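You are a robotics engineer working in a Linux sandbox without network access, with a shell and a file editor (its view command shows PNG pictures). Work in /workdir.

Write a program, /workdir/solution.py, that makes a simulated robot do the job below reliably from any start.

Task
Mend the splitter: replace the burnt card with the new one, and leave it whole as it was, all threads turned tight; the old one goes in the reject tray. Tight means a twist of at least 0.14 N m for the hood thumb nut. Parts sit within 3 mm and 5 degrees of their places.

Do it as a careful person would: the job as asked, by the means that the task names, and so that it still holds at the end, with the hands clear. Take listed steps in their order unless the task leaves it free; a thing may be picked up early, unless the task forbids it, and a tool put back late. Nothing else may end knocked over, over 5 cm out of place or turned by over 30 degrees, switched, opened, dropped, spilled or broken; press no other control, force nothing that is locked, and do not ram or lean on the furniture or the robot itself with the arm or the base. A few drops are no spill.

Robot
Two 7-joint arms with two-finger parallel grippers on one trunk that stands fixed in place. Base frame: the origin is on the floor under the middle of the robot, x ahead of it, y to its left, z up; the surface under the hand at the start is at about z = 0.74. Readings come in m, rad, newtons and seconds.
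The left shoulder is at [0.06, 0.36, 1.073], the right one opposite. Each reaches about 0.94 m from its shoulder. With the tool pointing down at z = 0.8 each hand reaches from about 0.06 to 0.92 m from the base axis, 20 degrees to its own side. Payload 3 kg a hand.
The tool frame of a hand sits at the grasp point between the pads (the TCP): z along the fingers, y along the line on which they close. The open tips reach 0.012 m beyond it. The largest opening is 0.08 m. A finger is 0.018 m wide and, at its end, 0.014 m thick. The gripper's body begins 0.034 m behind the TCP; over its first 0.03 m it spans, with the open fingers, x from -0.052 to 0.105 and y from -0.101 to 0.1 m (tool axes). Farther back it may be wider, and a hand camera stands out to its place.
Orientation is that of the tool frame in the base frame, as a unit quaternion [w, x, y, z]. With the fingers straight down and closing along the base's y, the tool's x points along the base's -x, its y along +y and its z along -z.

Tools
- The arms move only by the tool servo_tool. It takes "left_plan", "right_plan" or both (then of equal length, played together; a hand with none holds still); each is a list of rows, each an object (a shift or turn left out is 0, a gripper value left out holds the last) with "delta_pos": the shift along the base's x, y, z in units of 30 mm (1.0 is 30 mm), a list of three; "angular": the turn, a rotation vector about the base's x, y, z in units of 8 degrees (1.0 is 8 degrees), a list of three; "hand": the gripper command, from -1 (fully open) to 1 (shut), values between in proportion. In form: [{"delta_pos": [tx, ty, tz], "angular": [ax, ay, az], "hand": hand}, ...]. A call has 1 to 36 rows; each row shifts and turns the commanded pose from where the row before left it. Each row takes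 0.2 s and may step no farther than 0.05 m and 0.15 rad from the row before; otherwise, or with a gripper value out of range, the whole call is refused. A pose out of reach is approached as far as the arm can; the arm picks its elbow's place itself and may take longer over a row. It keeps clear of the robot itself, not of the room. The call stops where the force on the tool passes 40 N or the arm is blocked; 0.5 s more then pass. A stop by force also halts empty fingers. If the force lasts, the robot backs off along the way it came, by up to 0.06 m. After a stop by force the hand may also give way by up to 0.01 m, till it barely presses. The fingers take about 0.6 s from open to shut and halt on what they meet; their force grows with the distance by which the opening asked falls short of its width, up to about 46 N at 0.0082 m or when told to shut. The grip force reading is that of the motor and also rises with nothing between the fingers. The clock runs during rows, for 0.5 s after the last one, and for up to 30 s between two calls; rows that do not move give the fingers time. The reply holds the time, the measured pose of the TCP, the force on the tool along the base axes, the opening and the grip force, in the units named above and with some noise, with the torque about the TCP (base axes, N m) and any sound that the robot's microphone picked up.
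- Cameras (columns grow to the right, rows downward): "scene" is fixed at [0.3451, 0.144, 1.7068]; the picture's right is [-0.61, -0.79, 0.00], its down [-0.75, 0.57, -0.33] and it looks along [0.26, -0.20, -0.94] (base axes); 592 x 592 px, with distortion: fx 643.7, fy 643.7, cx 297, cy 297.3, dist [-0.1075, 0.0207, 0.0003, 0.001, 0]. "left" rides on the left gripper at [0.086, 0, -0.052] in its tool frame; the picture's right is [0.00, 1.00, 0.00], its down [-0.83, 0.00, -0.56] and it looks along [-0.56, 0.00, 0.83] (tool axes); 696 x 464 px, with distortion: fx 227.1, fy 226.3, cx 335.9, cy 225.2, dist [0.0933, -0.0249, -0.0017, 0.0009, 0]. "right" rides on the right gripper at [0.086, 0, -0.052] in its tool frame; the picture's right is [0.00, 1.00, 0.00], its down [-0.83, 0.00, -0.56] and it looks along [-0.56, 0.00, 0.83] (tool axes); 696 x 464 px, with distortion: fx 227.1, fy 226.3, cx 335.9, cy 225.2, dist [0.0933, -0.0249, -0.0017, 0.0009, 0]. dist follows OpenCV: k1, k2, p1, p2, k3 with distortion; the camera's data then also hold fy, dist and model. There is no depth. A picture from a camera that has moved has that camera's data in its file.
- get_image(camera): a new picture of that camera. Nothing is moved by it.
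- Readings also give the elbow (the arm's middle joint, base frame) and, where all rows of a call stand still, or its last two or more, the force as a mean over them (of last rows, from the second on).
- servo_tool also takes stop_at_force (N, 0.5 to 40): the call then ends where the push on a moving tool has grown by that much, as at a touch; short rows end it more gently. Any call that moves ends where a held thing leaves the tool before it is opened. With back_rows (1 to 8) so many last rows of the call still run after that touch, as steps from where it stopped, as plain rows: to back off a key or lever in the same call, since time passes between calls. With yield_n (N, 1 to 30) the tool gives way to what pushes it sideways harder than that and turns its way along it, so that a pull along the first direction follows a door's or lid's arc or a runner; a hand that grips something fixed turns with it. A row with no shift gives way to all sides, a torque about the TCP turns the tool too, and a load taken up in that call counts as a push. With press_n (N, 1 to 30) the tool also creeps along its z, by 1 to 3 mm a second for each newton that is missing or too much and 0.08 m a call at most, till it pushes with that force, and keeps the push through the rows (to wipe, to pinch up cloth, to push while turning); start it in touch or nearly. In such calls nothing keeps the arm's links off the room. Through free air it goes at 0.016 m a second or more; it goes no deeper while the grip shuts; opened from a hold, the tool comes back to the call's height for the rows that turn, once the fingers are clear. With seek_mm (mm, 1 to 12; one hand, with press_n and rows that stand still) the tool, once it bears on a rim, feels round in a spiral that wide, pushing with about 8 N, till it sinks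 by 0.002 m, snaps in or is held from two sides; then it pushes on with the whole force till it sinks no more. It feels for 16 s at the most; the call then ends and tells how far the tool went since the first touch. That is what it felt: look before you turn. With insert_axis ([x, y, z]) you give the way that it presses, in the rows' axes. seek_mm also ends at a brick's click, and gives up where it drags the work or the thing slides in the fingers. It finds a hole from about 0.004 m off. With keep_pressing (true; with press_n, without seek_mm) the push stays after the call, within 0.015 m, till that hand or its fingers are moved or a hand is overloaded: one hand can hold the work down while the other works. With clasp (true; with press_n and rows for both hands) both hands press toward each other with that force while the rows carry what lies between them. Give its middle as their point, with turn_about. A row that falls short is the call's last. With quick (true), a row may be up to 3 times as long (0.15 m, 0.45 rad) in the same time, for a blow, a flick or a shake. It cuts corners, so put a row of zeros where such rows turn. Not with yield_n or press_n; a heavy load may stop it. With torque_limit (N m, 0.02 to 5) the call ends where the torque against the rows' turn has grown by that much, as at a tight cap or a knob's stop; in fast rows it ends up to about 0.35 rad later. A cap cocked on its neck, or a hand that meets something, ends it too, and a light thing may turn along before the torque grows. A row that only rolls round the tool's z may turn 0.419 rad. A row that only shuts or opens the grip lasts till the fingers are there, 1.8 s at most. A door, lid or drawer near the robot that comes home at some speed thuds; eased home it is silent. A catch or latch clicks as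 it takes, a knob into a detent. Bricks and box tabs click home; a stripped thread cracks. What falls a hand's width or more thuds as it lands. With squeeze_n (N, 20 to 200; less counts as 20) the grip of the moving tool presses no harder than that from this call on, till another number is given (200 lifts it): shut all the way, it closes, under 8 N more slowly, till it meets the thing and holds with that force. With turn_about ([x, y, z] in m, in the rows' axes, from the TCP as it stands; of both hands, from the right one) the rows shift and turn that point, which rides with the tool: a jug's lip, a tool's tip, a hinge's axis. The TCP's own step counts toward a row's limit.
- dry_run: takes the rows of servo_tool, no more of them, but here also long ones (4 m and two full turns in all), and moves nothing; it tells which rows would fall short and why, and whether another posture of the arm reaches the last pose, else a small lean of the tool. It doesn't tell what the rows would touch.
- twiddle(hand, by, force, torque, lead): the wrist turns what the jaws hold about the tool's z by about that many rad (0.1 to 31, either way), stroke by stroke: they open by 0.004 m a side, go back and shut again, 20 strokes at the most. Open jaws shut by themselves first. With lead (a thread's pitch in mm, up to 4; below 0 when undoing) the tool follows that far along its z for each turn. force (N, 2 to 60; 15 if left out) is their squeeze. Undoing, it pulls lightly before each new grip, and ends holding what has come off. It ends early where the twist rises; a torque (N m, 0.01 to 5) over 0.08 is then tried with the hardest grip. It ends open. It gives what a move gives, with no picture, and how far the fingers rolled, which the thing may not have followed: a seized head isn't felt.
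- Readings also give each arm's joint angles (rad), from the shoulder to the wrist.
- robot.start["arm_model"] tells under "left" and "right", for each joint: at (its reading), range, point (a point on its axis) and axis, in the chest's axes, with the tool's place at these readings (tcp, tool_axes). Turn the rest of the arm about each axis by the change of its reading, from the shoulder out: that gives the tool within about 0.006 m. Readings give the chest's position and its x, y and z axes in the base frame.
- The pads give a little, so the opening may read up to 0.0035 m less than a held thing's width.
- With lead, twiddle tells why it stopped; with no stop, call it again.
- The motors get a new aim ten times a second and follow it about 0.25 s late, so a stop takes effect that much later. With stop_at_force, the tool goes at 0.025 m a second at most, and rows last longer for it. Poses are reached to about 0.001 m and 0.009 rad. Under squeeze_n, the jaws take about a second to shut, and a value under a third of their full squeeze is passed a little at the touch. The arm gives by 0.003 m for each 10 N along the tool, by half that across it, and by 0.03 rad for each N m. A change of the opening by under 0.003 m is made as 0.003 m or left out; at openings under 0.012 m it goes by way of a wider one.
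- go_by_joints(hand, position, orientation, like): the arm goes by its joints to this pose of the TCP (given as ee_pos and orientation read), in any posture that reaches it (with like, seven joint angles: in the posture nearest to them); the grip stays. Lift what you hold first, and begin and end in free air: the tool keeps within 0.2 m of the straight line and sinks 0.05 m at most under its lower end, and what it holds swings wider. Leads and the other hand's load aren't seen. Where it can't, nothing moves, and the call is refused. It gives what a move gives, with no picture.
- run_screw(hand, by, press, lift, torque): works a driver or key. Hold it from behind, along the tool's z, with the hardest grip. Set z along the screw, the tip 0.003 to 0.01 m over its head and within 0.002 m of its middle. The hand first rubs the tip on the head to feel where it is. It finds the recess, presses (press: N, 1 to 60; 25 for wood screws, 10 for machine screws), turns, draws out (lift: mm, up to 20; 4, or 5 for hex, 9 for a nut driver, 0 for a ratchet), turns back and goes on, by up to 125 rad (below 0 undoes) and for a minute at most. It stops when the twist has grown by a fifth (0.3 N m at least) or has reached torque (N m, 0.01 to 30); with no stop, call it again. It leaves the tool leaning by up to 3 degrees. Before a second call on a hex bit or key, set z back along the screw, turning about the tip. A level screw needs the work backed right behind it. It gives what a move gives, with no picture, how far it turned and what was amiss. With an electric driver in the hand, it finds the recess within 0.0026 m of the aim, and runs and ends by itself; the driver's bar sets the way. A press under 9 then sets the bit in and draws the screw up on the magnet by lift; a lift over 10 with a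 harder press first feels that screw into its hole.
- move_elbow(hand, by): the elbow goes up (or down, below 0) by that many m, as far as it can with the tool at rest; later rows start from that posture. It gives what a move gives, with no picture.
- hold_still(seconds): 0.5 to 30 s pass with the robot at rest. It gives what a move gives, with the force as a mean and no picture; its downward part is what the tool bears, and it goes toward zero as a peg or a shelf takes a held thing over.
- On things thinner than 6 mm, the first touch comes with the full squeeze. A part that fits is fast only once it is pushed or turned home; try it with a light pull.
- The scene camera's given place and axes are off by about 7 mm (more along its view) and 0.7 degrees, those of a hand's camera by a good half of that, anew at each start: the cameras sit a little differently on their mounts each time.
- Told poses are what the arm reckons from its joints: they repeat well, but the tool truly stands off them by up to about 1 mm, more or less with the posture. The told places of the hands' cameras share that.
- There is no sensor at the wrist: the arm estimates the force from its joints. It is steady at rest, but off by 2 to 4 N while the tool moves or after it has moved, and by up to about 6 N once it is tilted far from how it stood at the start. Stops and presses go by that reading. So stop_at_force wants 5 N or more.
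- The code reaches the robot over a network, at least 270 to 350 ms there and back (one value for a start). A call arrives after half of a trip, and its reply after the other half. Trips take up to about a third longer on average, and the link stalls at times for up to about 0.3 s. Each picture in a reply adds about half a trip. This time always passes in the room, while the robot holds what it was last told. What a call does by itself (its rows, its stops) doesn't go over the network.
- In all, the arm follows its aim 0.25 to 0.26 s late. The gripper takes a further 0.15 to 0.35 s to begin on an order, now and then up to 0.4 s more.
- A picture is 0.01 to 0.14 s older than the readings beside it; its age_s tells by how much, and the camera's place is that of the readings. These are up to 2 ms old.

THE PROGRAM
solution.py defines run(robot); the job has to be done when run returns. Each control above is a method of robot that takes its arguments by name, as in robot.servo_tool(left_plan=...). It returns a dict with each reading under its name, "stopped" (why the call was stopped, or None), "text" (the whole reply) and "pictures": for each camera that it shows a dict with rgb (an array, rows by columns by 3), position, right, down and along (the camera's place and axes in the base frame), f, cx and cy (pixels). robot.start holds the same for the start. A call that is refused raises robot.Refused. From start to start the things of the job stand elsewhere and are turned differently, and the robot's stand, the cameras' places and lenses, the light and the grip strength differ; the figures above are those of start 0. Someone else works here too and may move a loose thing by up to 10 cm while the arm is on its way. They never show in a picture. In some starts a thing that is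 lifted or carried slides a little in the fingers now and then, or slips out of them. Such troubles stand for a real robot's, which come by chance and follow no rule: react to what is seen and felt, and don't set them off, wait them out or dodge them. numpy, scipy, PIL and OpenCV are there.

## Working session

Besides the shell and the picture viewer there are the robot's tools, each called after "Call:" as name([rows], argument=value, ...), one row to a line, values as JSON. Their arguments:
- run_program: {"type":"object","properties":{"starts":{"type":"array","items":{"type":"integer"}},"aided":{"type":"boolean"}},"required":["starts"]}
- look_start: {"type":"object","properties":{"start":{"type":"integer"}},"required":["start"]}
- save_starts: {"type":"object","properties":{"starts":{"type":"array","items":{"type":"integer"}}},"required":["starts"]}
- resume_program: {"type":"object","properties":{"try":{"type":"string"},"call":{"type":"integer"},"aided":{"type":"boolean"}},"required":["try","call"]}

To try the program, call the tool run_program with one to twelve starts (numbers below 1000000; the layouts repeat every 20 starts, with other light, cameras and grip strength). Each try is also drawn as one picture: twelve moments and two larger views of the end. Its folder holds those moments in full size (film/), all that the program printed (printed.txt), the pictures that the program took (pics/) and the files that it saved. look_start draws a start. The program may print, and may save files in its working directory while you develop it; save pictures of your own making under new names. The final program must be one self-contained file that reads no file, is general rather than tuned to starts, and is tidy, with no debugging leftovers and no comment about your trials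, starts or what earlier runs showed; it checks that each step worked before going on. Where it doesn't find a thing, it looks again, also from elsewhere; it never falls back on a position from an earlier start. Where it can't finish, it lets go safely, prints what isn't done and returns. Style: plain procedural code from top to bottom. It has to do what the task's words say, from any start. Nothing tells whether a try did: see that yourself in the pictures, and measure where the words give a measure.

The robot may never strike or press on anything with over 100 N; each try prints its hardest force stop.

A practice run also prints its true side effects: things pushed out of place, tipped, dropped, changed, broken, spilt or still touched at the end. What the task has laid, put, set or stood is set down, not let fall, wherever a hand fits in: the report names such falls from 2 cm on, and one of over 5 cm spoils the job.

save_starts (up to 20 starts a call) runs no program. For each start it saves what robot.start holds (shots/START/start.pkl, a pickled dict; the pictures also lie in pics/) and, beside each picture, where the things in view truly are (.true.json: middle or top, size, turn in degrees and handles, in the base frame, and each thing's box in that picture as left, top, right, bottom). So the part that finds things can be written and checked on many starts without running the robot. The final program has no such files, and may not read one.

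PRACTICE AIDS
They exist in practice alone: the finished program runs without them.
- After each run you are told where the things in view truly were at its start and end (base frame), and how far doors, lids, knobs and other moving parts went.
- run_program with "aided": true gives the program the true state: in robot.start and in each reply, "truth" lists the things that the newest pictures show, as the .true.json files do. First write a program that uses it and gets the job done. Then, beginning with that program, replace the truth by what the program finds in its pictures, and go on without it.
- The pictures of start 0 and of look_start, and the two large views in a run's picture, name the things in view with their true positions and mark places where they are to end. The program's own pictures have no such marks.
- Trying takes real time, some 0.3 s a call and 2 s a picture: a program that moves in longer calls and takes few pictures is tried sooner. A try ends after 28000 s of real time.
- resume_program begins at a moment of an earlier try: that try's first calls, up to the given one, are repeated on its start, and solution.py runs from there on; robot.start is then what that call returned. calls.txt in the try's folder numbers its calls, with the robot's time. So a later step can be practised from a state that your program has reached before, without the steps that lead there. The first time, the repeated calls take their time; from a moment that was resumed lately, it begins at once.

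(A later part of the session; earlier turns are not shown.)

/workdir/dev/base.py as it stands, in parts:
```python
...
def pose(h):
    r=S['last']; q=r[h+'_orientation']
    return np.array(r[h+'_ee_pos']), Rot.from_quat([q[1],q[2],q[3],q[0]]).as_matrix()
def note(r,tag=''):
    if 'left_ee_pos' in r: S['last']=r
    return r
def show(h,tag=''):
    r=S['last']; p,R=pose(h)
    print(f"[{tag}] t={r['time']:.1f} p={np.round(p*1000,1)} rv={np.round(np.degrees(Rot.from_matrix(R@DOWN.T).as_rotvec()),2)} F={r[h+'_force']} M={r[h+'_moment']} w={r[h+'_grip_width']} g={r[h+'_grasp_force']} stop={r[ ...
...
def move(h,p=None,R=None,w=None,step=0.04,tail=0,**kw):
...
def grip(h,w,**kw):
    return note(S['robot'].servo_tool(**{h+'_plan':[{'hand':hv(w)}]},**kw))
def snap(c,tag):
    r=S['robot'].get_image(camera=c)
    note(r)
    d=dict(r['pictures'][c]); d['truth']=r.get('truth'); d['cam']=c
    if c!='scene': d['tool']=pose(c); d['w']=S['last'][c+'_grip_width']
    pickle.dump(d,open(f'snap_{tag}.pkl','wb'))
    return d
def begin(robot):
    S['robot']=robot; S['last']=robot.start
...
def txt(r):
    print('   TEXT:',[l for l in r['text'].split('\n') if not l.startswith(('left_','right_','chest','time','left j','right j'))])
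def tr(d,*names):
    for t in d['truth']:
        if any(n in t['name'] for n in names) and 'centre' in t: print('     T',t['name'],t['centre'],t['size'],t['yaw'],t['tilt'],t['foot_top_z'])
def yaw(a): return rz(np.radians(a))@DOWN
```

```bash
cd /workdir; head -40 runs/004_start0/printed.txt | cut -c1-330; python3 dev/mont.py runs/004_start0/snap_{held1,put1,nonuts,hood1,hood2,hood3}.pkl -s 1.2;  python3 dev/mont.py runs/004_start0/snap_{open0,open1,open2,open3,open4,opens}.pkl -s 1.3 -o tmp/m2.png
```

```text
[] t=184.2 p=[576.2 230.5 811.3] rv=[-0.34  0.34  0.  ] F=[0.6, 1.0, 0.9] M=[-0.13, -0.05, 0.0] w=0.0189 g=45.7 stop=stopped in row 3 (left hand): the force on the tool passed its limit at 40 N (the readings are from after the stop); the commanded pose is now the measured one
[] t=185.4 p=[575.9 230.2 811.3] rv=[-0.23  0.34  0.11] F=[1.2, 1.1, 1.2] M=[-0.17, -0.02, 0.03] w=0.0189 g=45.7 stop=stopped in row 2 (left hand): the force on the tool changed by as much as was asked; the commanded pose now lies on the row's line, as far along as the tool got
   TEXT: ['stops so far: 1, the hardest at 40 N', "stopped in row 2 (left hand): the force on the tool changed by as much as was asked; the commanded pose now lies on the row's line, as far along as the tool got"]
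[] t=186.7 p=[575.9 230.  810.9] rv=[-0.57  0.34  0.11] F=[0.6, -0.6, 2.0] M=[-0.11, -0.03, -0.05] w=0.0338 g=0.1 stop=None
     T hood thumb nut [0.576, 0.23, 0.756] [0.02, 0.02, 0.011] 84.0 0 [0.751, 0.762]
     T hood thumb nut [0.615, 0.014, 0.852] [0.02, 0.02, 0.011] -90.0 0 [0.847, 0.858]
[] t=191.0 p=[615.8  14.3 890.4] rv=[ 0.    0.   -0.34] F=[-0.6, 0.1, 0.5] M=[0.08, -0.14, -0.05] w=0.0338 g=0.1 stop=None
[] t=192.5 p=[615.1  13.8 860.5] rv=[-0.11  0.    0.23] F=[-0.1, -0.1, 1.1] M=[0.0, 0.01, -0.08] w=0.0338 g=0.0 stop=None
[tw] t=269.0 p=[615.2  14.6 863.7] rv=[ -0.26   0.26 101.03] F=[0.0, -0.1, 0.7] M=[-0.01, -0.07, -0.09] w=0.0315 g=0.0 stop=None
   TEXT: ['stops so far: 1, the hardest at 40 N', 'fingers rolled: -17.453', 'strokes: 7']
[tw] t=343.3 p=[615.1  14.  866.4] rv=[-0.51  0.26 90.81] F=[-0.4, 0.0, -0.7] M=[0.11, -0.11, 0.02] w=0.0313 g=0.0 stop=None
   TEXT: ['stops so far: 1, the hardest at 40 N', 'fingers rolled: -15.533', 'strokes: 6']
[tw] t=361.4 p=[615.3  15.5 872.3] rv=[-0.51  0.13 90.65] F=[-0.9, 0.7, -1.0] M=[-0.09, -0.16, -0.11] w=0.0191 g=16.4 stop=it has come off its thread and is still held
   TEXT: ['stops so far: 1, the hardest at 40 N', 'fingers rolled: -3.142', 'strokes: 2', 'stopped: it has come off its thread and is still held']
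[] t=367.5 p=[636.4 230.  811.5] rv=[-0.34  0.23  0.23] F=[-0.6, 0.7, 0.7] M=[-0.01, -0.03, -0.04] w=0.0189 g=45.7 stop=stopped in row 3 (left hand): the force on the tool passed its limit at 40 N (the readings are from after the stop); the commanded pose is now the measured one
[] t=368.8 p=[636.8 230.  811.4] rv=[-0.34  0.23  0.34] F=[0.5, 0.7, -0.4] M=[-0.03, 0.08, 0.03] w=0.0189 g=45.6 stop=stopped in row 2 (left hand): the force on the tool changed by as much as was asked; the commanded pose now lies on the row's line, as far along as the tool got
   TEXT: ['stops so far: 2, the hardest at 40 N', "stopped in row 2 (left hand): the force on the tool changed by as much as was asked; the commanded pose now lies on the row's line, as far along as the tool got"]
[] t=370.3 p=[636.1 230.2 811. ] rv=[-0.34  0.23  0.34] F=[-0.9, -0.3, -0.5] M=[0.08, -0.09, -0.01] w=0.0338 g=0.0 stop=None
     T hood thumb nut [0.576, 0.23, 0.756] [0.02, 0.02, 0.011] 84.0 0 [0.751, 0.762]
     T hood thumb nut [0.635, 0.231, 0.756] [0.02, 0.02, 0.011] 80.0 0 [0.751, 0.762]
   TEXT: ['stops so far: 2, the hardest at 40 N']
time: 378.2
left_ee_pos: [0.6156, 0.0696, 0.8901]
left_orientation: [-0.002, 0.707, 0.707, 0.0]
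left_force: [0.2, 0.2, 1.0]
left_moment: [-0.01, -0.01, -0.08]
left_grip_width: 0.08
left_grasp_force: 0.3
left_joint angles: [0.223, 0.48, 0.276, 1.915, -0.185, 0.775, -0.967]
left_elbow: [0.266, 0.2898, 1.317]
right_ee_pos: [0.4726, -0.2334, 1.1037]
right_orientation: [0.0, 0.001, 1.0, 0.0]
right_force: [0.4, 0.4, -0.2]
right_moment: [-0.1, 0.18, 0.01]
right_grip_width: 0.08
right_grasp_force: 0.1
right_joint angles: [0.157, -0.379, 0.129, 2.381, 0.052, 1.138, 0.255]
right_elbow: [0.0179, -0.356, 1.3972]
left joints allow a turn about the tool's z of: [3.142, -3.665]
chest position: [0.0003, -0.0, 1.073]
```

View /workdir/tmp/m.png

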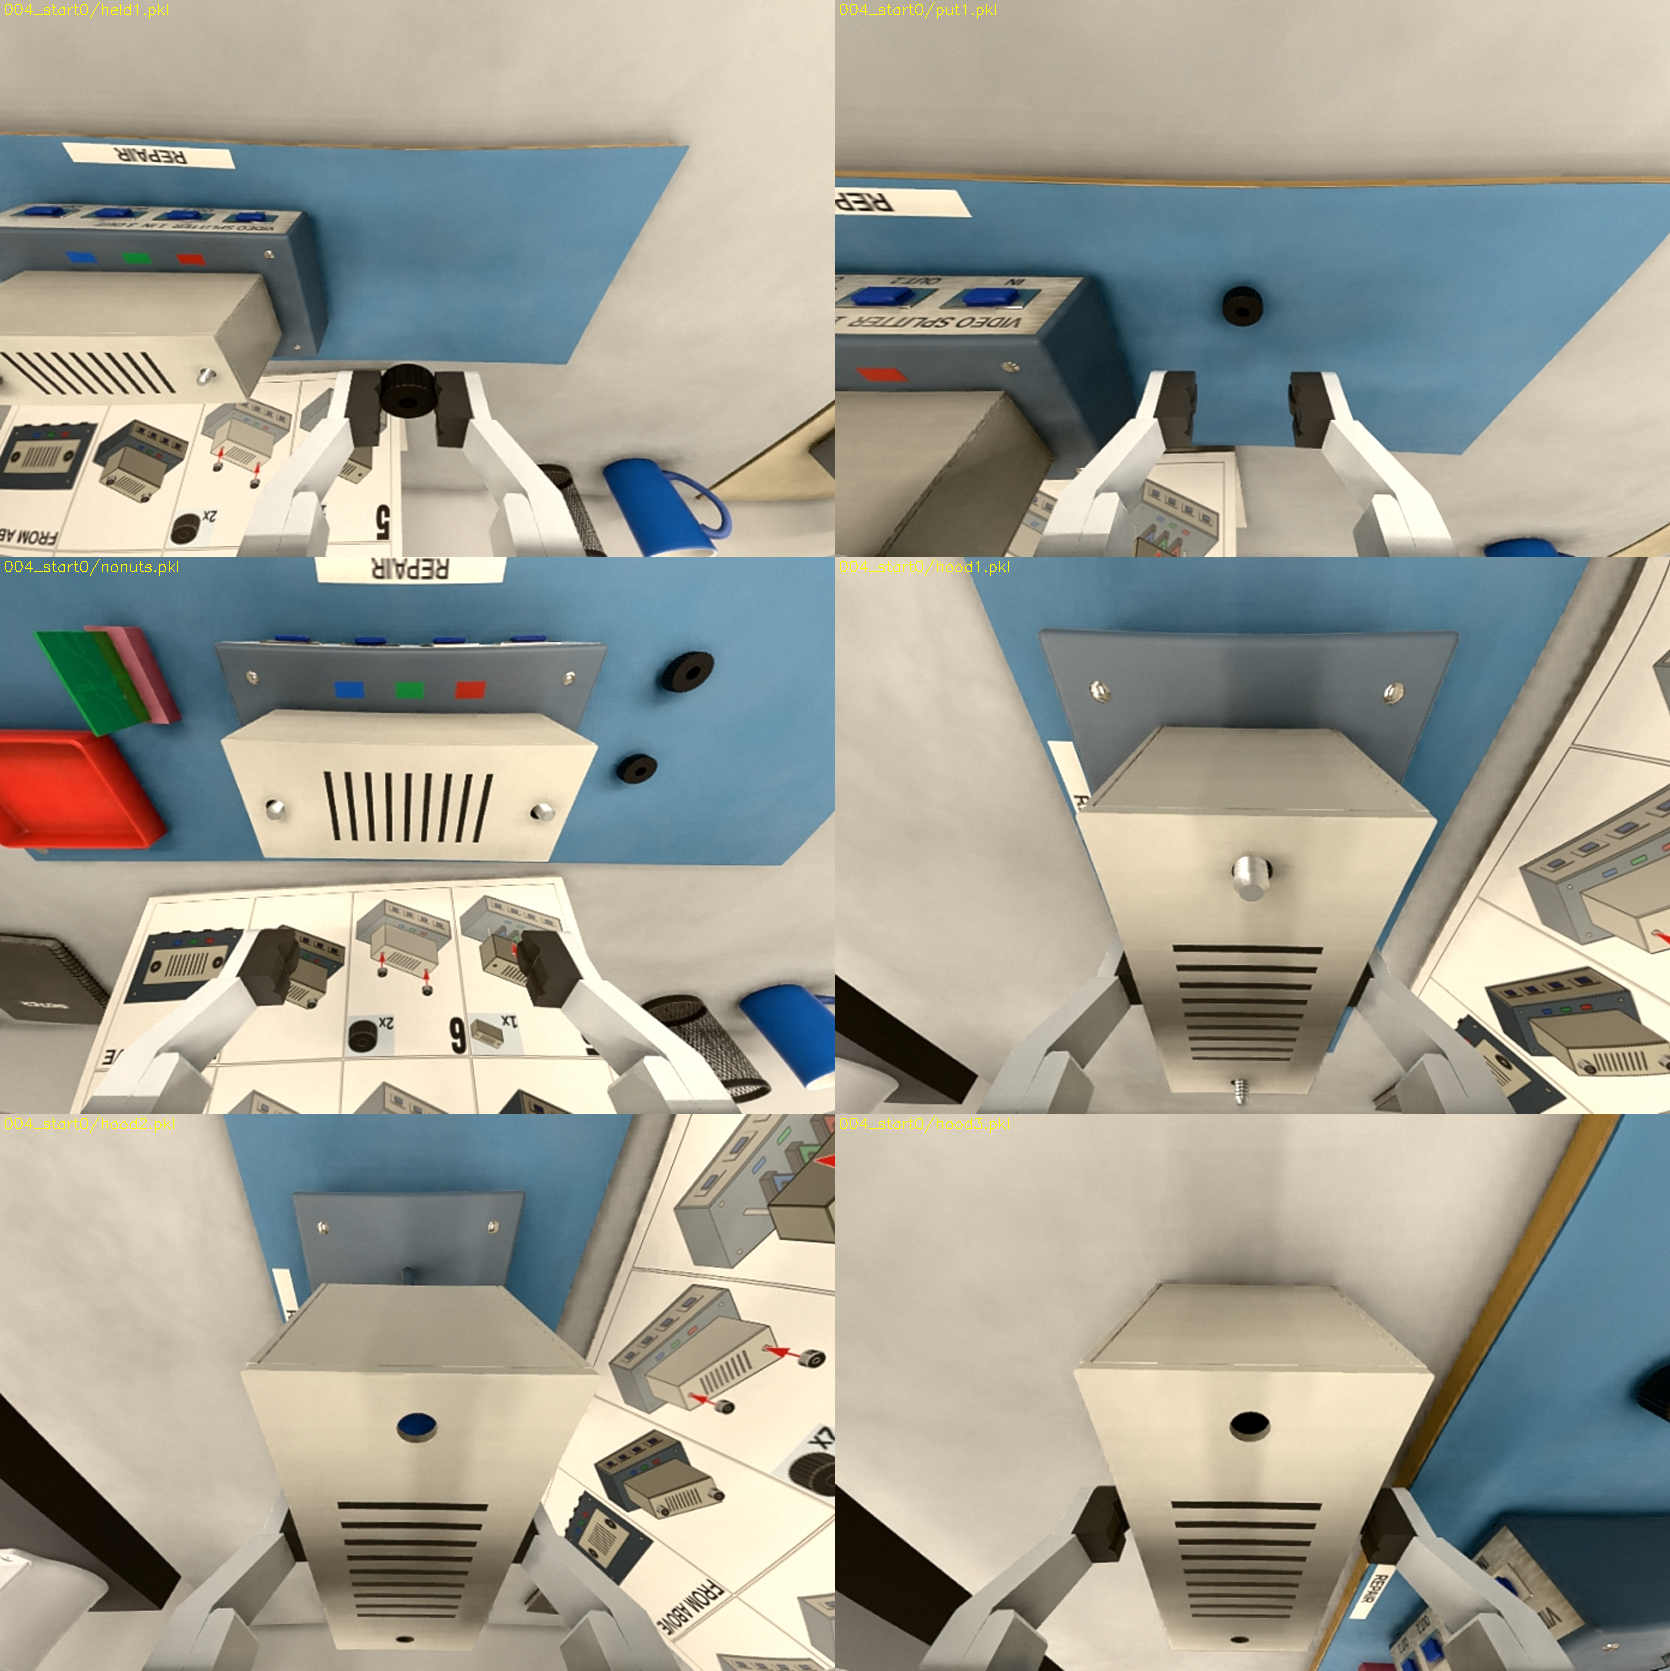

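View /workdir/tmp/m2.png

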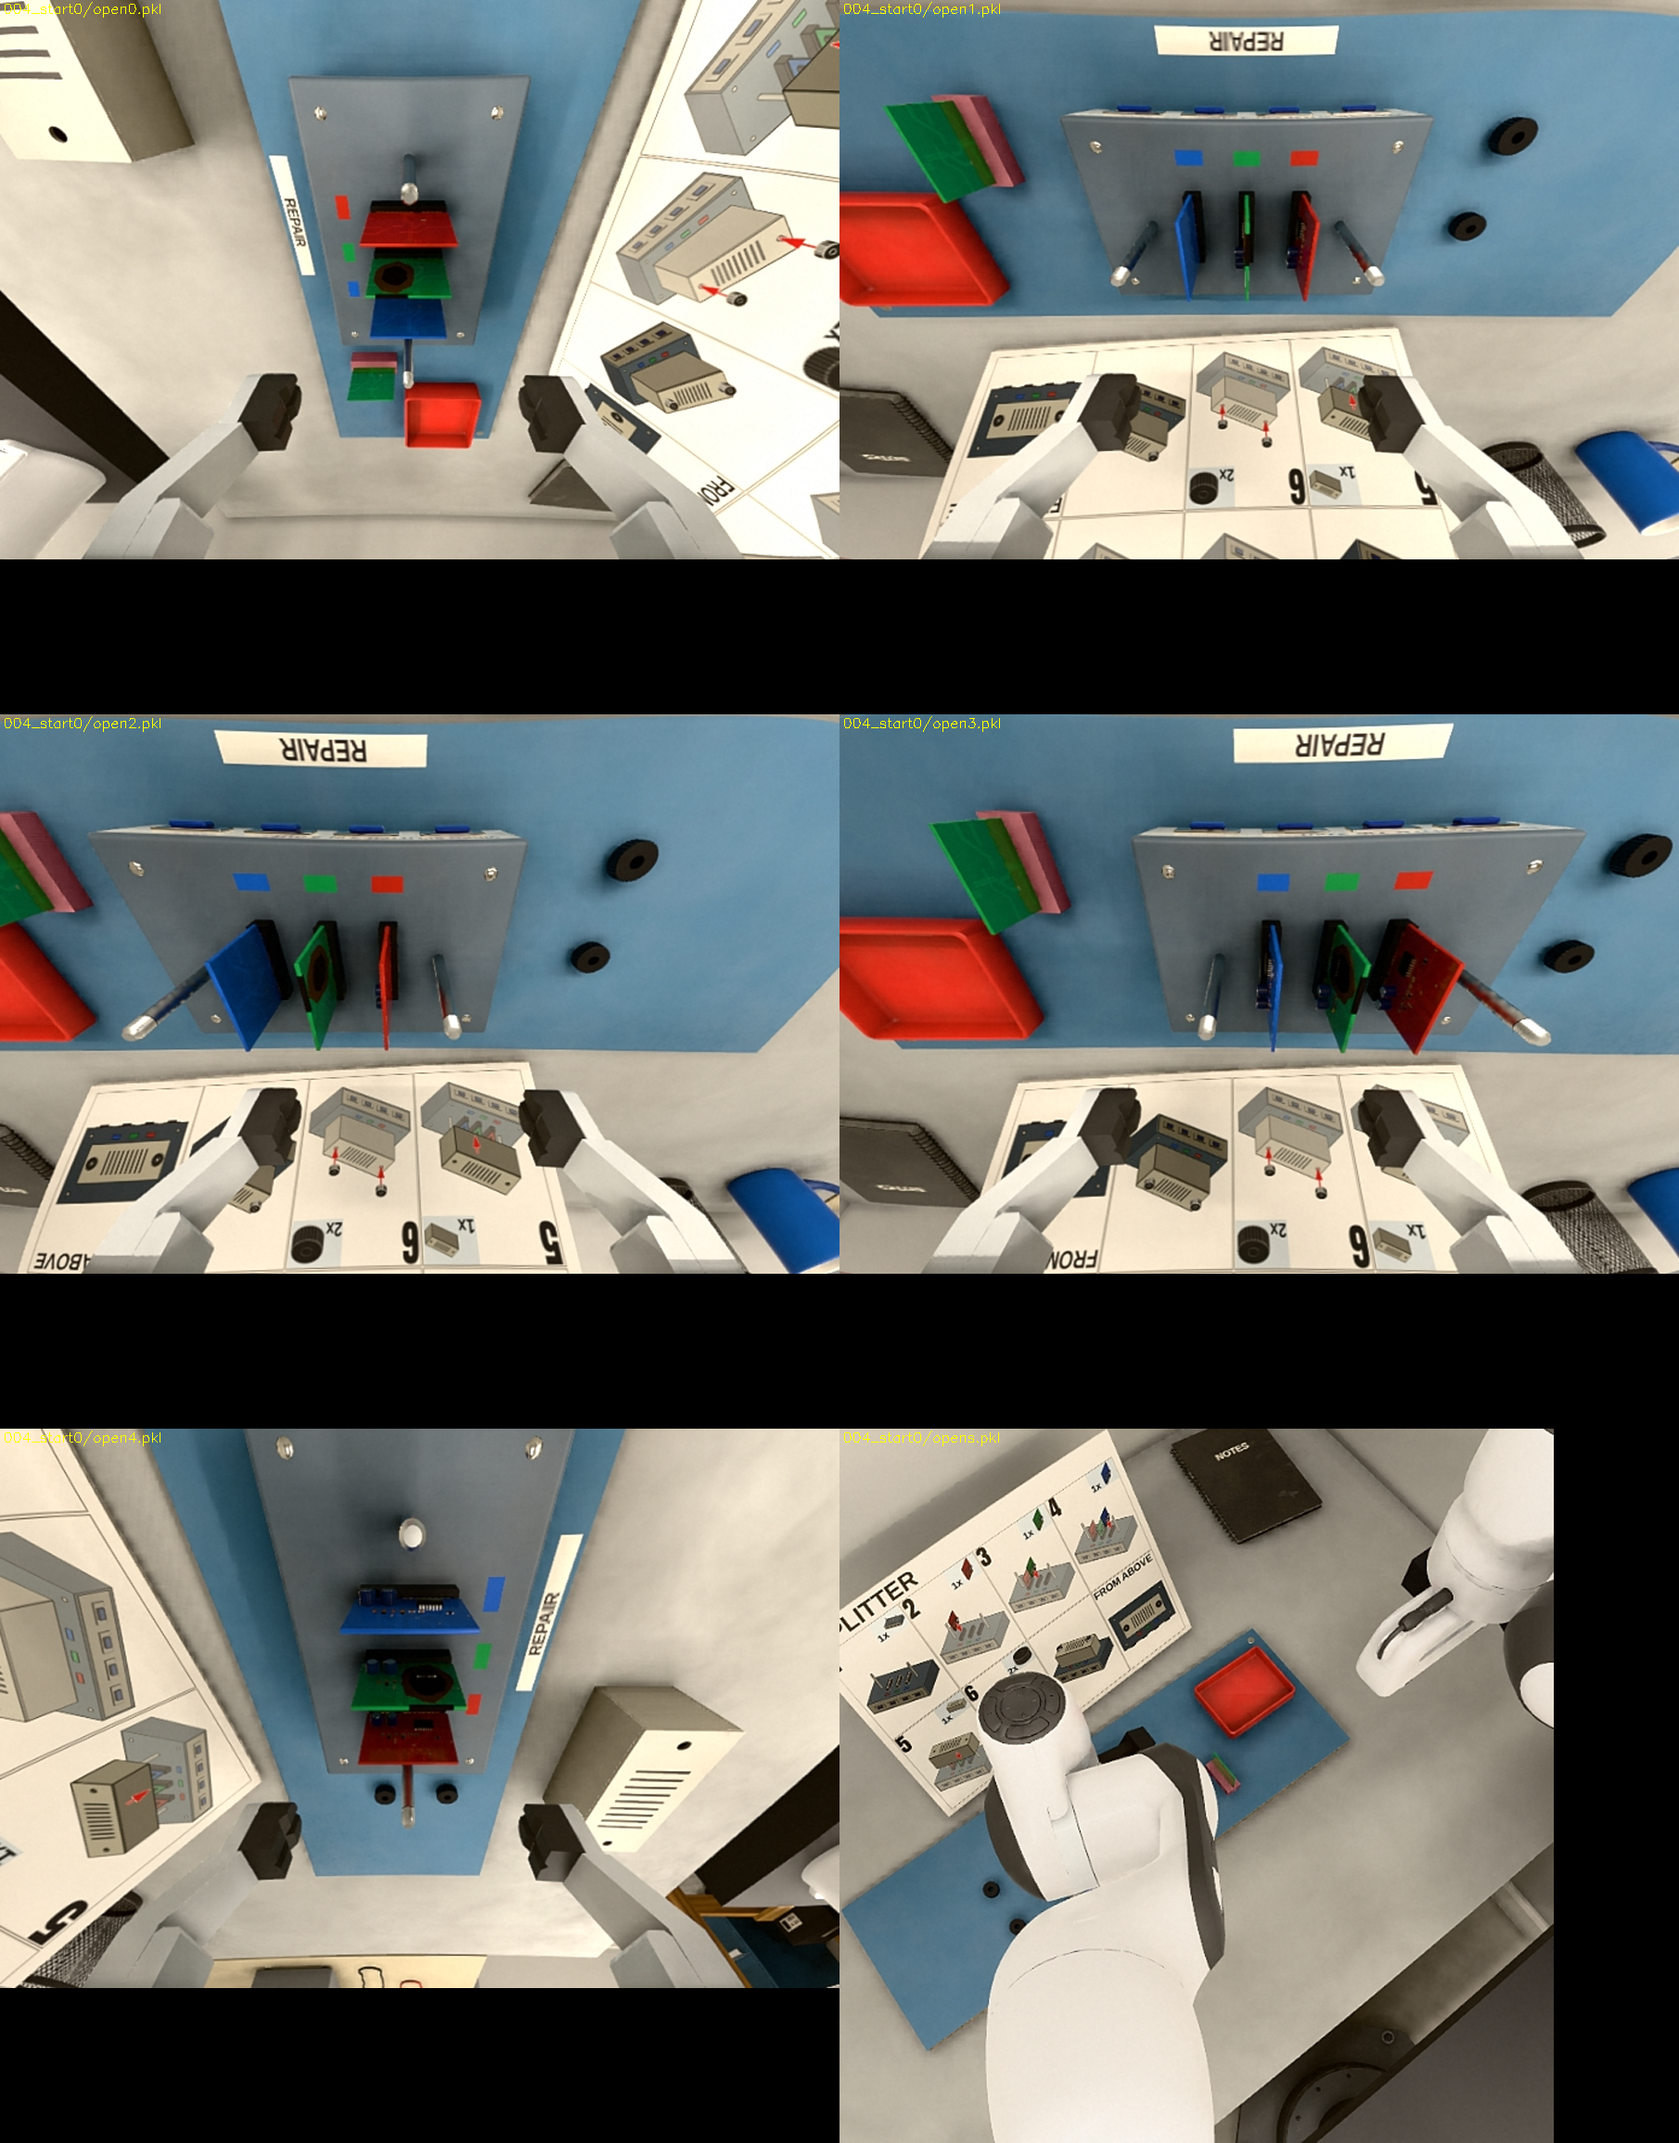

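```bash
cd /workdir; tail -5 runs/004_start0/calls.txt; cat > dev/e4.py <<'EOF'
def run(robot):
    begin(robot)
    H=np.array([0.615,0.07,0.821])
    h='left'
    move(h,[H[0],H[1]+0.03,0.92],yaw(0))
    move(h,[H[0]-0.05,H[1]+0.28,0.98],yaw(0))
    h='right'
    move(h,[H[0],H[1],0.90],yaw(0),w=0.014); show(h)
    move(h,[H[0],H[1],0.86],yaw(0),tail=1); show(h); snap(h,'c0')
    move(h,[H[0],H[1],0.838],yaw(0),step=0.005,stop_at_force=8); show(h); snap(h,'c1')
    grip(h,0); show(h); snap(h,'c2')
    for k in range(4):
        p,R=pose(h)
        r=move(h,p+[0,0,0.004],step=0.002,tail=2); show(h); txt(r)
    move(h,[H[0],H[1],0.91],yaw(0),step=0.02); show(h); d=snap(h,'c3'); tr(d,'card')
    T=np.array([0.655,-0.185,0.755])
    move(h,[T[0],T[1],0.91],yaw(0)); show(h); d=snap(h,'c4'); tr(d,'card')
    move(h,[T[0],T[1],0.81],yaw(0)); show(h)
    r=move(h,[T[0],T[1],0.79],step=0.004,stop_at_force=5); show(h); txt(r)
    grip(h,0.02); show(h); d=snap(h,'c5'); tr(d,'burnt')
    move(h,[T[0],T[1],0.90],yaw(0)); show(h); d=snap(h,'c6'); tr(d,'burnt')
    C=H+[-0.035,-0.160,0]
    move(h,[C[0],C[1],0.83],yaw(0),w=0.014,tail=1); show(h); snap(h,'n0')
    move(h,[C[0],C[1],0.797],yaw(0),step=0.005,stop_at_force=8); show(h); snap(h,'n1')
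    grip(h,0); show(h); snap(h,'n2')
    for k in range(3):
        p,R=pose(h)
        r=move(h,p+[0,0,0.004],step=0.002,tail=2); show(h); txt(r)
    move(h,[C[0],C[1],0.91],yaw(0),step=0.02); show(h); d=snap(h,'n3'); tr(d,'card')
    move(h,[H[0],H[1],0.91],yaw(0)); show(h); d=snap(h,'n4'); tr(d,'card')
    move(h,[H[0],H[1],0.853],yaw(0),step=0.02,tail=1); show(h); d=snap(h,'n5'); tr(d,'card')
    r=move(h,[H[0],H[1],0.835],yaw(0),step=0.002,stop_at_force=6); show(h); txt(r)
    for k in range(6):
        p,R=pose(h)
        r=note(robot.servo_tool(right_plan=[{'delta_pos':[0,0,-0.002/0.03]},{},{},{}])); show(h); txt(r)
        if r['right_force'][2]>25: break
    d=snap(h,'n6'); tr(d,'card')
    grip(h,0.014); show(h)
    move(h,[H[0],H[1],0.90],yaw(0),step=0.02); d=snap(h,'n7'); tr(d,'card')
EOF
cat dev/base.py dev/e4.py > solution.py
```

```text
54 407.3 s servo_tool
55 407.6 s get_image
56 411.1 s servo_tool
57 411.5 s get_image
58 412.1 s get_image
```

Call:
resume_program(try="004_start0", call=56, aided=true)

```text
start 0: the program ran to its end; ended at 485 s after 49 calls; force stops 2, the hardest at 40 N; side effects: none; picture: runs/005_start0/film.png
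truly, at the start (base frame, m): card hood middle [0.615, 0.07, 0.821], turned -90.0 degrees; card middle [0.58, -0.093, 0.777], turned -90.0 degrees; hood thumb nut middle [0.615, 0.126, 0.852], turned -90.0 degrees; hood thumb nut middle [0.615, 0.014, 0.852], turned -90.0 degrees; reject tray top [0.655, -0.185, 0.755], turned -90.0 degrees; splitter chassis middle [0.613, 0.07, 0.802], turned -90.0 degrees; reject tray middle [0.655, -0.185, 0.762], turned -90.0 degrees; repair board middle [0.625, 0.07, 0.751], turned -90.0 degrees
truly, at the end (base frame, m): card hood middle [0.448, 0.192, 0.766], turned -86.0 degrees; card middle [0.615, 0.098, 0.819], turned -90.0 degrees; card middle [0.615, 0.068, 0.82], turned -90.0 degrees; card middle [0.615, 0.038, 0.818], turned -90.0 degrees; hood thumb nut middle [0.576, 0.229, 0.756], turned 84.0 degrees; hood thumb nut middle [0.64, 0.228, 0.756], turned 88.0 degrees; burnt card middle [0.653, -0.213, 0.757], turned 13.0 degrees; reject tray top [0.655, -0.185, 0.755], turned -90.0 degrees; splitter chassis middle [0.613, 0.07, 0.802], turned -90.0 degrees; repair board middle [0.625, 0.07, 0.751], turned -90.0 degrees; splitter leaflet middle [0.864, 0.023, 0.873], turned -86.0 degrees; reject tray middle [0.655, -0.185, 0.762], turned -90.0 degrees
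007, 0.044, 0.043] 13.0 92 [0.75, 0.765]
[] t=469.4 p=[615.9  70.  841.6] rv=[ 0.   -0.11  0.  ] F=[3.0, -0.5, -3.6] M=[-0.03, 0.13, -0.04] w=0.0007 g=45.7 stop=stopped in row 8 (right hand): the force on the tool changed by as much as was asked; the commanded pose now lies on the row's line, as far along as the tool got
   TEXT: ['stops so far: 2, the hardest at 40 N', "stopped in row 8 (right hand): the force on the tool changed by as much as was asked; the commanded pose now lies on the row's line, as far along as the tool got"]
[] t=471.1 p=[615.7  70.2 841.2] rv=[ 0.   -0.34  0.  ] F=[5.7, -0.4, -1.8] M=[0.04, 0.04, 0.0] w=0.0007 g=46.7 stop=None
   TEXT: ['stops so far: 2, the hardest at 40 N']
[] t=472.9 p=[615.8  70.3 839.7] rv=[-0.11 -0.23  0.  ] F=[3.5, -2.0, 0.1] M=[-0.06, 0.2, 0.04] w=0.0007 g=46.2 stop=None
   TEXT: ['stops so far: 2, the hardest at 40 N']
[] t=474.6 p=[615.7  70.2 839.6] rv=[ 0.   -0.34  0.  ] F=[3.9, -1.7, 3.8] M=[-0.05, 0.22, 0.05] w=0.0007 g=46.2 stop=None
   TEXT: ['stops so far: 2, the hardest at 40 N']
[] t=476.3 p=[615.7  70.3 839.5] rv=[ 0.   -0.34  0.  ] F=[2.6, -2.7, 7.5] M=[-0.06, 0.26, 0.04] w=0.0007 g=46.1 stop=None
   TEXT: ['stops so far: 2, the hardest at 40 N']
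[] t=478.0 p=[615.7  70.4 839.5] rv=[ 0.   -0.34  0.  ] F=[2.0, -3.2, 9.4] M=[-0.08, 0.28, 0.03] w=0.0007 g=45.8 stop=None
   TEXT: ['stops so far: 2, the hardest at 40 N']
[] t=479.7 p=[615.7  70.5 839.4] rv=[ 0.   -0.34  0.  ] F=[0.9, -4.2, 12.9] M=[-0.1, 0.34, 0.04] w=0.0007 g=46.5 stop=None
   TEXT: ['stops so far: 2, the hardest at 40 N']
     T card hood [0.448, 0.192, 0.766] [0.136, 0.056, 0.052] -86.0 0 [0.74, 0.792]
     T card [0.615, 0.098, 0.819] [0.007, 0.044, 0.043] -90.0 0 [0.797, 0.84]
     T card [0.615, 0.068, 0.82] [0.007, 0.044, 0.043] -90.0 1 [0.798, 0.841]
     T card [0.615, 0.038, 0.818] [0.007, 0.044, 0.043] -90.0 0 [0.797, 0.84]
     T burnt card [0.653, -0.213, 0.757] [0.007, 0.044, 0.043] 13.0 92 [0.75, 0.765]
[] t=482.1 p=[615.6  70.4 839.5] rv=[-0.11 -0.34  0.  ] F=[1.5, -0.6, -2.6] M=[0.05, 0.34, 0.12] w=0.0138 g=0.1 stop=None
     T card hood [0.448, 0.192, 0.766] [0.136, 0.056, 0.052] -86.0 0 [0.74, 0.792]
     T card [0.615, 0.098, 0.819] [0.007, 0.044, 0.043] -90.0 0 [0.797, 0.84]
     T card [0.615, 0.068, 0.82] [0.007, 0.044, 0.043] -90.0 0 [0.798, 0.841]
     T card [0.615, 0.038, 0.818] [0.007, 0.044, 0.043] -90.0 0 [0.797, 0.84]
     T burnt card [0.653, -0.213, 0.757] [0.007, 0.044, 0.043] 13.0 92 [0.75, 0.765]
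```

```bash
cd /workdir; grep -v "TEXT: \['stops so far: 2, the hardest at 40 N'\]" runs/005_start0/printed.txt | grep -v "T card hood" | cut -c1-200 | head -64; python3 dev/mont.py runs/005_start0/snap_{c0,c2,c3,c5,c6,n1,n4,n5,n7}.pkl -s 1.6 -c 3 -k 150,60,530,440
```

```text
[] t=420.0 p=[614.2  70.5 899.5] rv=[ 0.    0.11 -0.23] F=[-0.8, 0.4, 0.0] M=[-0.05, -0.08, -0.06] w=0.0143 g=0.0 stop=None
[] t=421.4 p=[615.4  69.5 860.5] rv=[0.11 0.   0.34] F=[0.1, 1.8, -0.2] M=[-0.28, 0.18, 0.23] w=0.0143 g=0.1 stop=None
[] t=423.9 p=[615.1  70.  837.6] rv=[ 0.11  0.   -0.23] F=[1.1, 1.1, 0.6] M=[-0.08, 0.29, 0.14] w=0.0143 g=0.1 stop=None
[] t=425.9 p=[615.1  69.6 837.5] rv=[ 0.11  0.   -0.11] F=[0.3, -0.5, 0.0] M=[-0.13, 0.23, 0.05] w=0.0007 g=46.1 stop=None
[] t=428.4 p=[615.2  70.3 842. ] rv=[-0.11 -0.11 -0.11] F=[-0.6, -0.6, -1.0] M=[-0.21, 0.23, 0.13] w=0.0007 g=45.3 stop=None
   TEXT: ['heard: pop', 'stops so far: 2, the hardest at 40 N']
[] t=430.2 p=[615.4  70.5 845.4] rv=[ 0.   -0.11 -0.11] F=[0.0, 1.3, -2.5] M=[-0.23, 0.1, 0.05] w=0.0007 g=45.5 stop=None
[] t=432.2 p=[615.2  70.2 848.8] rv=[ 0.   -0.11 -0.11] F=[0.1, 1.7, -2.9] M=[-0.08, 0.01, -0.05] w=0.0007 g=46.0 stop=None
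[] t=434.1 p=[614.8  70.3 853.4] rv=[ 0.   -0.11 -0.11] F=[-0.6, 1.7, -3.3] M=[-0.23, -0.06, -0.08] w=0.0007 g=46.0 stop=None
[] t=435.6 p=[614.9  69.9 909.4] rv=[ 0.   -0.11 -0.11] F=[1.0, 1.2, -0.3] M=[-0.01, 0.29, 0.11] w=0.0007 g=46.0 stop=None
     T card [0.615, 0.098, 0.819] [0.007, 0.044, 0.043] -90.0 0 [0.797, 0.84]
     T card [0.58, -0.093, 0.777] [0.007, 0.044, 0.043] -90.0 0 [0.756, 0.799]
     T card [0.615, 0.038, 0.818] [0.007, 0.044, 0.043] -90.0 0 [0.797, 0.84]
     T burnt card [0.615, 0.068, 0.891] [0.007, 0.044, 0.043] -90.0 0 [0.869, 0.912]
[] t=438.4 p=[ 655.  -184.6  910.8] rv=[-0.11  0.11  0.11] F=[0.0, 1.8, -0.7] M=[-0.17, 0.16, 0.0] w=0.0007 g=46.6 stop=None
     T card [0.58, -0.093, 0.777] [0.007, 0.044, 0.043] -90.0 0 [0.756, 0.799]
     T card [0.615, 0.038, 0.818] [0.007, 0.044, 0.043] -90.0 0 [0.797, 0.84]
     T burnt card [0.655, -0.187, 0.891] [0.007, 0.044, 0.043] -90.0 0 [0.87, 0.913]
[] t=440.5 p=[ 655.5 -184.6  810.2] rv=[0.11 0.   0.  ] F=[1.1, -0.6, -0.1] M=[0.07, 0.25, -0.09] w=0.0007 g=46.3 stop=None
[] t=442.6 p=[ 655.4 -184.9  795.4] rv=[0.11 0.   0.  ] F=[2.0, -0.3, -1.6] M=[-0.02, 0.25, 0.04] w=0.0007 g=46.6 stop=stopped in row 6 (right hand): the force on the tool changed by as much as was as
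   TEXT: ['stops so far: 2, the hardest at 40 N', "stopped in row 6 (right hand): the force on the tool changed by as much as was asked; the commanded pose now lies on the row's line, as far along as 
[] t=444.1 p=[ 655.4 -184.9  795.4] rv=[0.11 0.   0.  ] F=[2.0, -0.3, -1.5] M=[-0.02, 0.25, 0.03] w=0.0198 g=0.1 stop=None
     T burnt card [0.656, -0.192, 0.775] [0.007, 0.044, 0.043] -90.0 12 [0.754, 0.797]
[] t=446.1 p=[ 654.2 -185.   900.6] rv=[0.11 0.   0.  ] F=[-0.2, -0.5, -2.6] M=[0.1, 0.05, -0.14] w=0.0198 g=0.1 stop=None
     T burnt card [0.653, -0.213, 0.757] [0.007, 0.044, 0.043] 13.0 92 [0.75, 0.765]
[] t=448.5 p=[579.5 -90.2 829. ] rv=[-0.11  0.    0.  ] F=[1.5, -0.2, -1.3] M=[0.1, 0.3, -0.01] w=0.0138 g=0.1 stop=None
[] t=451.4 p=[581.  -89.8 797.5] rv=[0. 0. 0.] F=[-0.2, 0.3, -1.3] M=[0.05, 0.09, 0.08] w=0.0138 g=0.2 stop=None
[] t=453.4 p=[580.9 -89.8 797.5] rv=[0. 0. 0.] F=[-0.5, -0.1, -1.4] M=[0.08, 0.05, 0.08] w=0.0007 g=45.6 stop=None
[] t=455.8 p=[581.2 -90.1 801.3] rv=[0. 0. 0.] F=[-0.6, -0.1, -2.5] M=[0.15, 0.04, -0.01] w=0.0007 g=45.9 stop=None
[] t=457.7 p=[581.1 -90.  804.6] rv=[0. 0. 0.] F=[-0.8, -0.1, -2.7] M=[0.05, 0.07, 0.08] w=0.0007 g=46.0 stop=None
[] t=459.6 p=[580.6 -89.9 808.4] rv=[0. 0. 0.] F=[0.1, 0.4, -3.3] M=[-0.04, 0.09, 0.07] w=0.0007 g=46.1 stop=None
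[] t=461.7 p=[580.  -90.1 910.1] rv=[0. 0. 0.] F=[1.0, -0.5, -4.2] M=[-0.02, 0.19, 0.07] w=0.0007 g=46.7 stop=None
     T card [0.615, 0.098, 0.819] [0.007, 0.044, 0.043] -90.0 0 [0.797, 0.84]
     T card [0.579, -0.092, 0.891] [0.007, 0.044, 0.043] -90.0 0 [0.869, 0.912]
     T card [0.615, 0.038, 0.818] [0.007, 0.044, 0.043] -90.0 0 [0.797, 0.84]
     T burnt card [0.653, -0.213, 0.757] [0.007, 0.044, 0.043] 13.0 92 [0.75, 0.765]
[] t=464.2 p=[615.4  69.8 910.6] rv=[-0.23  0.11 -0.11] F=[-1.4, -0.3, -1.2] M=[-0.07, -0.11, -0.05] w=0.0007 g=45.5 stop=None
     T card [0.615, 0.098, 0.819] [0.007, 0.044, 0.043] -90.0 0 [0.797, 0.84]
     T card [0.614, 0.067, 0.89] [0.007, 0.044, 0.043] -90.0 0 [0.869, 0.912]
     T card [0.615, 0.038, 0.818] [0.007, 0.044, 0.043] -90.0 0 [0.797, 0.84]
     T burnt card [0.653, -0.213, 0.757] [0.007, 0.044, 0.043] 13.0 92 [0.75, 0.765]
[] t=466.4 p=[614.7  70.3 852.7] rv=[0. 0. 0.] F=[1.6, -1.3, -1.7] M=[0.12, 0.13, 0.11] w=0.0007 g=46.1 stop=None
     T card [0.615, 0.098, 0.819] [0.007, 0.044, 0.043] -90.0 0 [0.797, 0.84]
     T card [0.614, 0.068, 0.833] [0.007, 0.044, 0.043] -90.0 0 [0.811, 0.854]
     T card [0.615, 0.038, 0.818] [0.007, 0.044, 0.043] -90.0 0 [0.797, 0.84]
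     T burnt card [0.653, -0.213, 0.757] [0.007, 0.044, 0.043] 13.0 92 [0.75, 0.765]
[] t=469.4 p=[615.9  70.  841.6] rv=[ 0.   -0.11  0.  ] F=[3.0, -0.5, -3.6] M=[-0.03, 0.13, -0.04] w=0.0007 g=45.7 stop=stopped in row 8 (right hand): the force on the tool changed by as much as was a
   TEXT: ['stops so far: 2, the hardest at 40 N', "stopped in row 8 (right hand): the force on the tool changed by as much as was asked; the commanded pose now lies on the row's line, as far along as 
[] t=471.1 p=[615.7  70.2 841.2] rv=[ 0.   -0.34  0.  ] F=[5.7, -0.4, -1.8] M=[0.04, 0.04, 0.0] w=0.0007 g=46.7 stop=None
[] t=472.9 p=[615.8  70.3 839.7] rv=[-0.11 -0.23  0.  ] F=[3.5, -2.0, 0.1] M=[-0.06, 0.2, 0.04] w=0.0007 g=46.2 stop=None
[] t=474.6 p=[615.7  70.2 839.6] rv=[ 0.   -0.34  0.  ] F=[3.9, -1.7, 3.8] M=[-0.05, 0.22, 0.05] w=0.0007 g=46.2 stop=None
[] t=476.3 p=[615.7  70.3 839.5] rv=[ 0.   -0.34  0.  ] F=[2.6, -2.7, 7.5] M=[-0.06, 0.26, 0.04] w=0.0007 g=46.1 stop=None
[] t=478.0 p=[615.7  70.4 839.5] rv=[ 0.   -0.34  0.  ] F=[2.0, -3.2, 9.4] M=[-0.08, 0.28, 0.03] w=0.0007 g=45.8 stop=None
[] t=479.7 p=[615.7  70.5 839.4] rv=[ 0.   -0.34  0.  ] F=[0.9, -4.2, 12.9] M=[-0.1, 0.34, 0.04] w=0.0007 g=46.5 stop=None
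     T card [0.615, 0.098, 0.819] [0.007, 0.044, 0.043] -90.0 0 [0.797, 0.84]
     T card [0.615, 0.068, 0.82] [0.007, 0.044, 0.043] -90.0 1 [0.798, 0.841]
     T card [0.615, 0.038, 0.818] [0.007, 0.044, 0.043] -90.0 0 [0.797, 0.84]
     T burnt card [0.653, -0.213, 0.757] [0.007, 0.044, 0.043] 13.0 92 [0.75, 0.765]
[] t=482.1 p=[615.6  70.4 839.5] rv=[-0.11 -0.34  0.  ] F=[1.5, -0.6, -2.6] M=[0.05, 0.34, 0.12] w=0.0138 g=0.1 stop=None
     T card [0.615, 0.098, 0.819] [0.007, 0.044, 0.043] -90.0 0 [0.797, 0.84]
     T card [0.615, 0.068, 0.82] [0.007, 0.044, 0.043] -90.0 0 [0.798, 0.841]
     T card [0.615, 0.038, 0.818] [0.007, 0.044, 0.043] -90.0 0 [0.797, 0.84]
     T burnt card [0.653, -0.213, 0.757] [0.007, 0.044, 0.043] 13.0 92 [0.75, 0.765]
```

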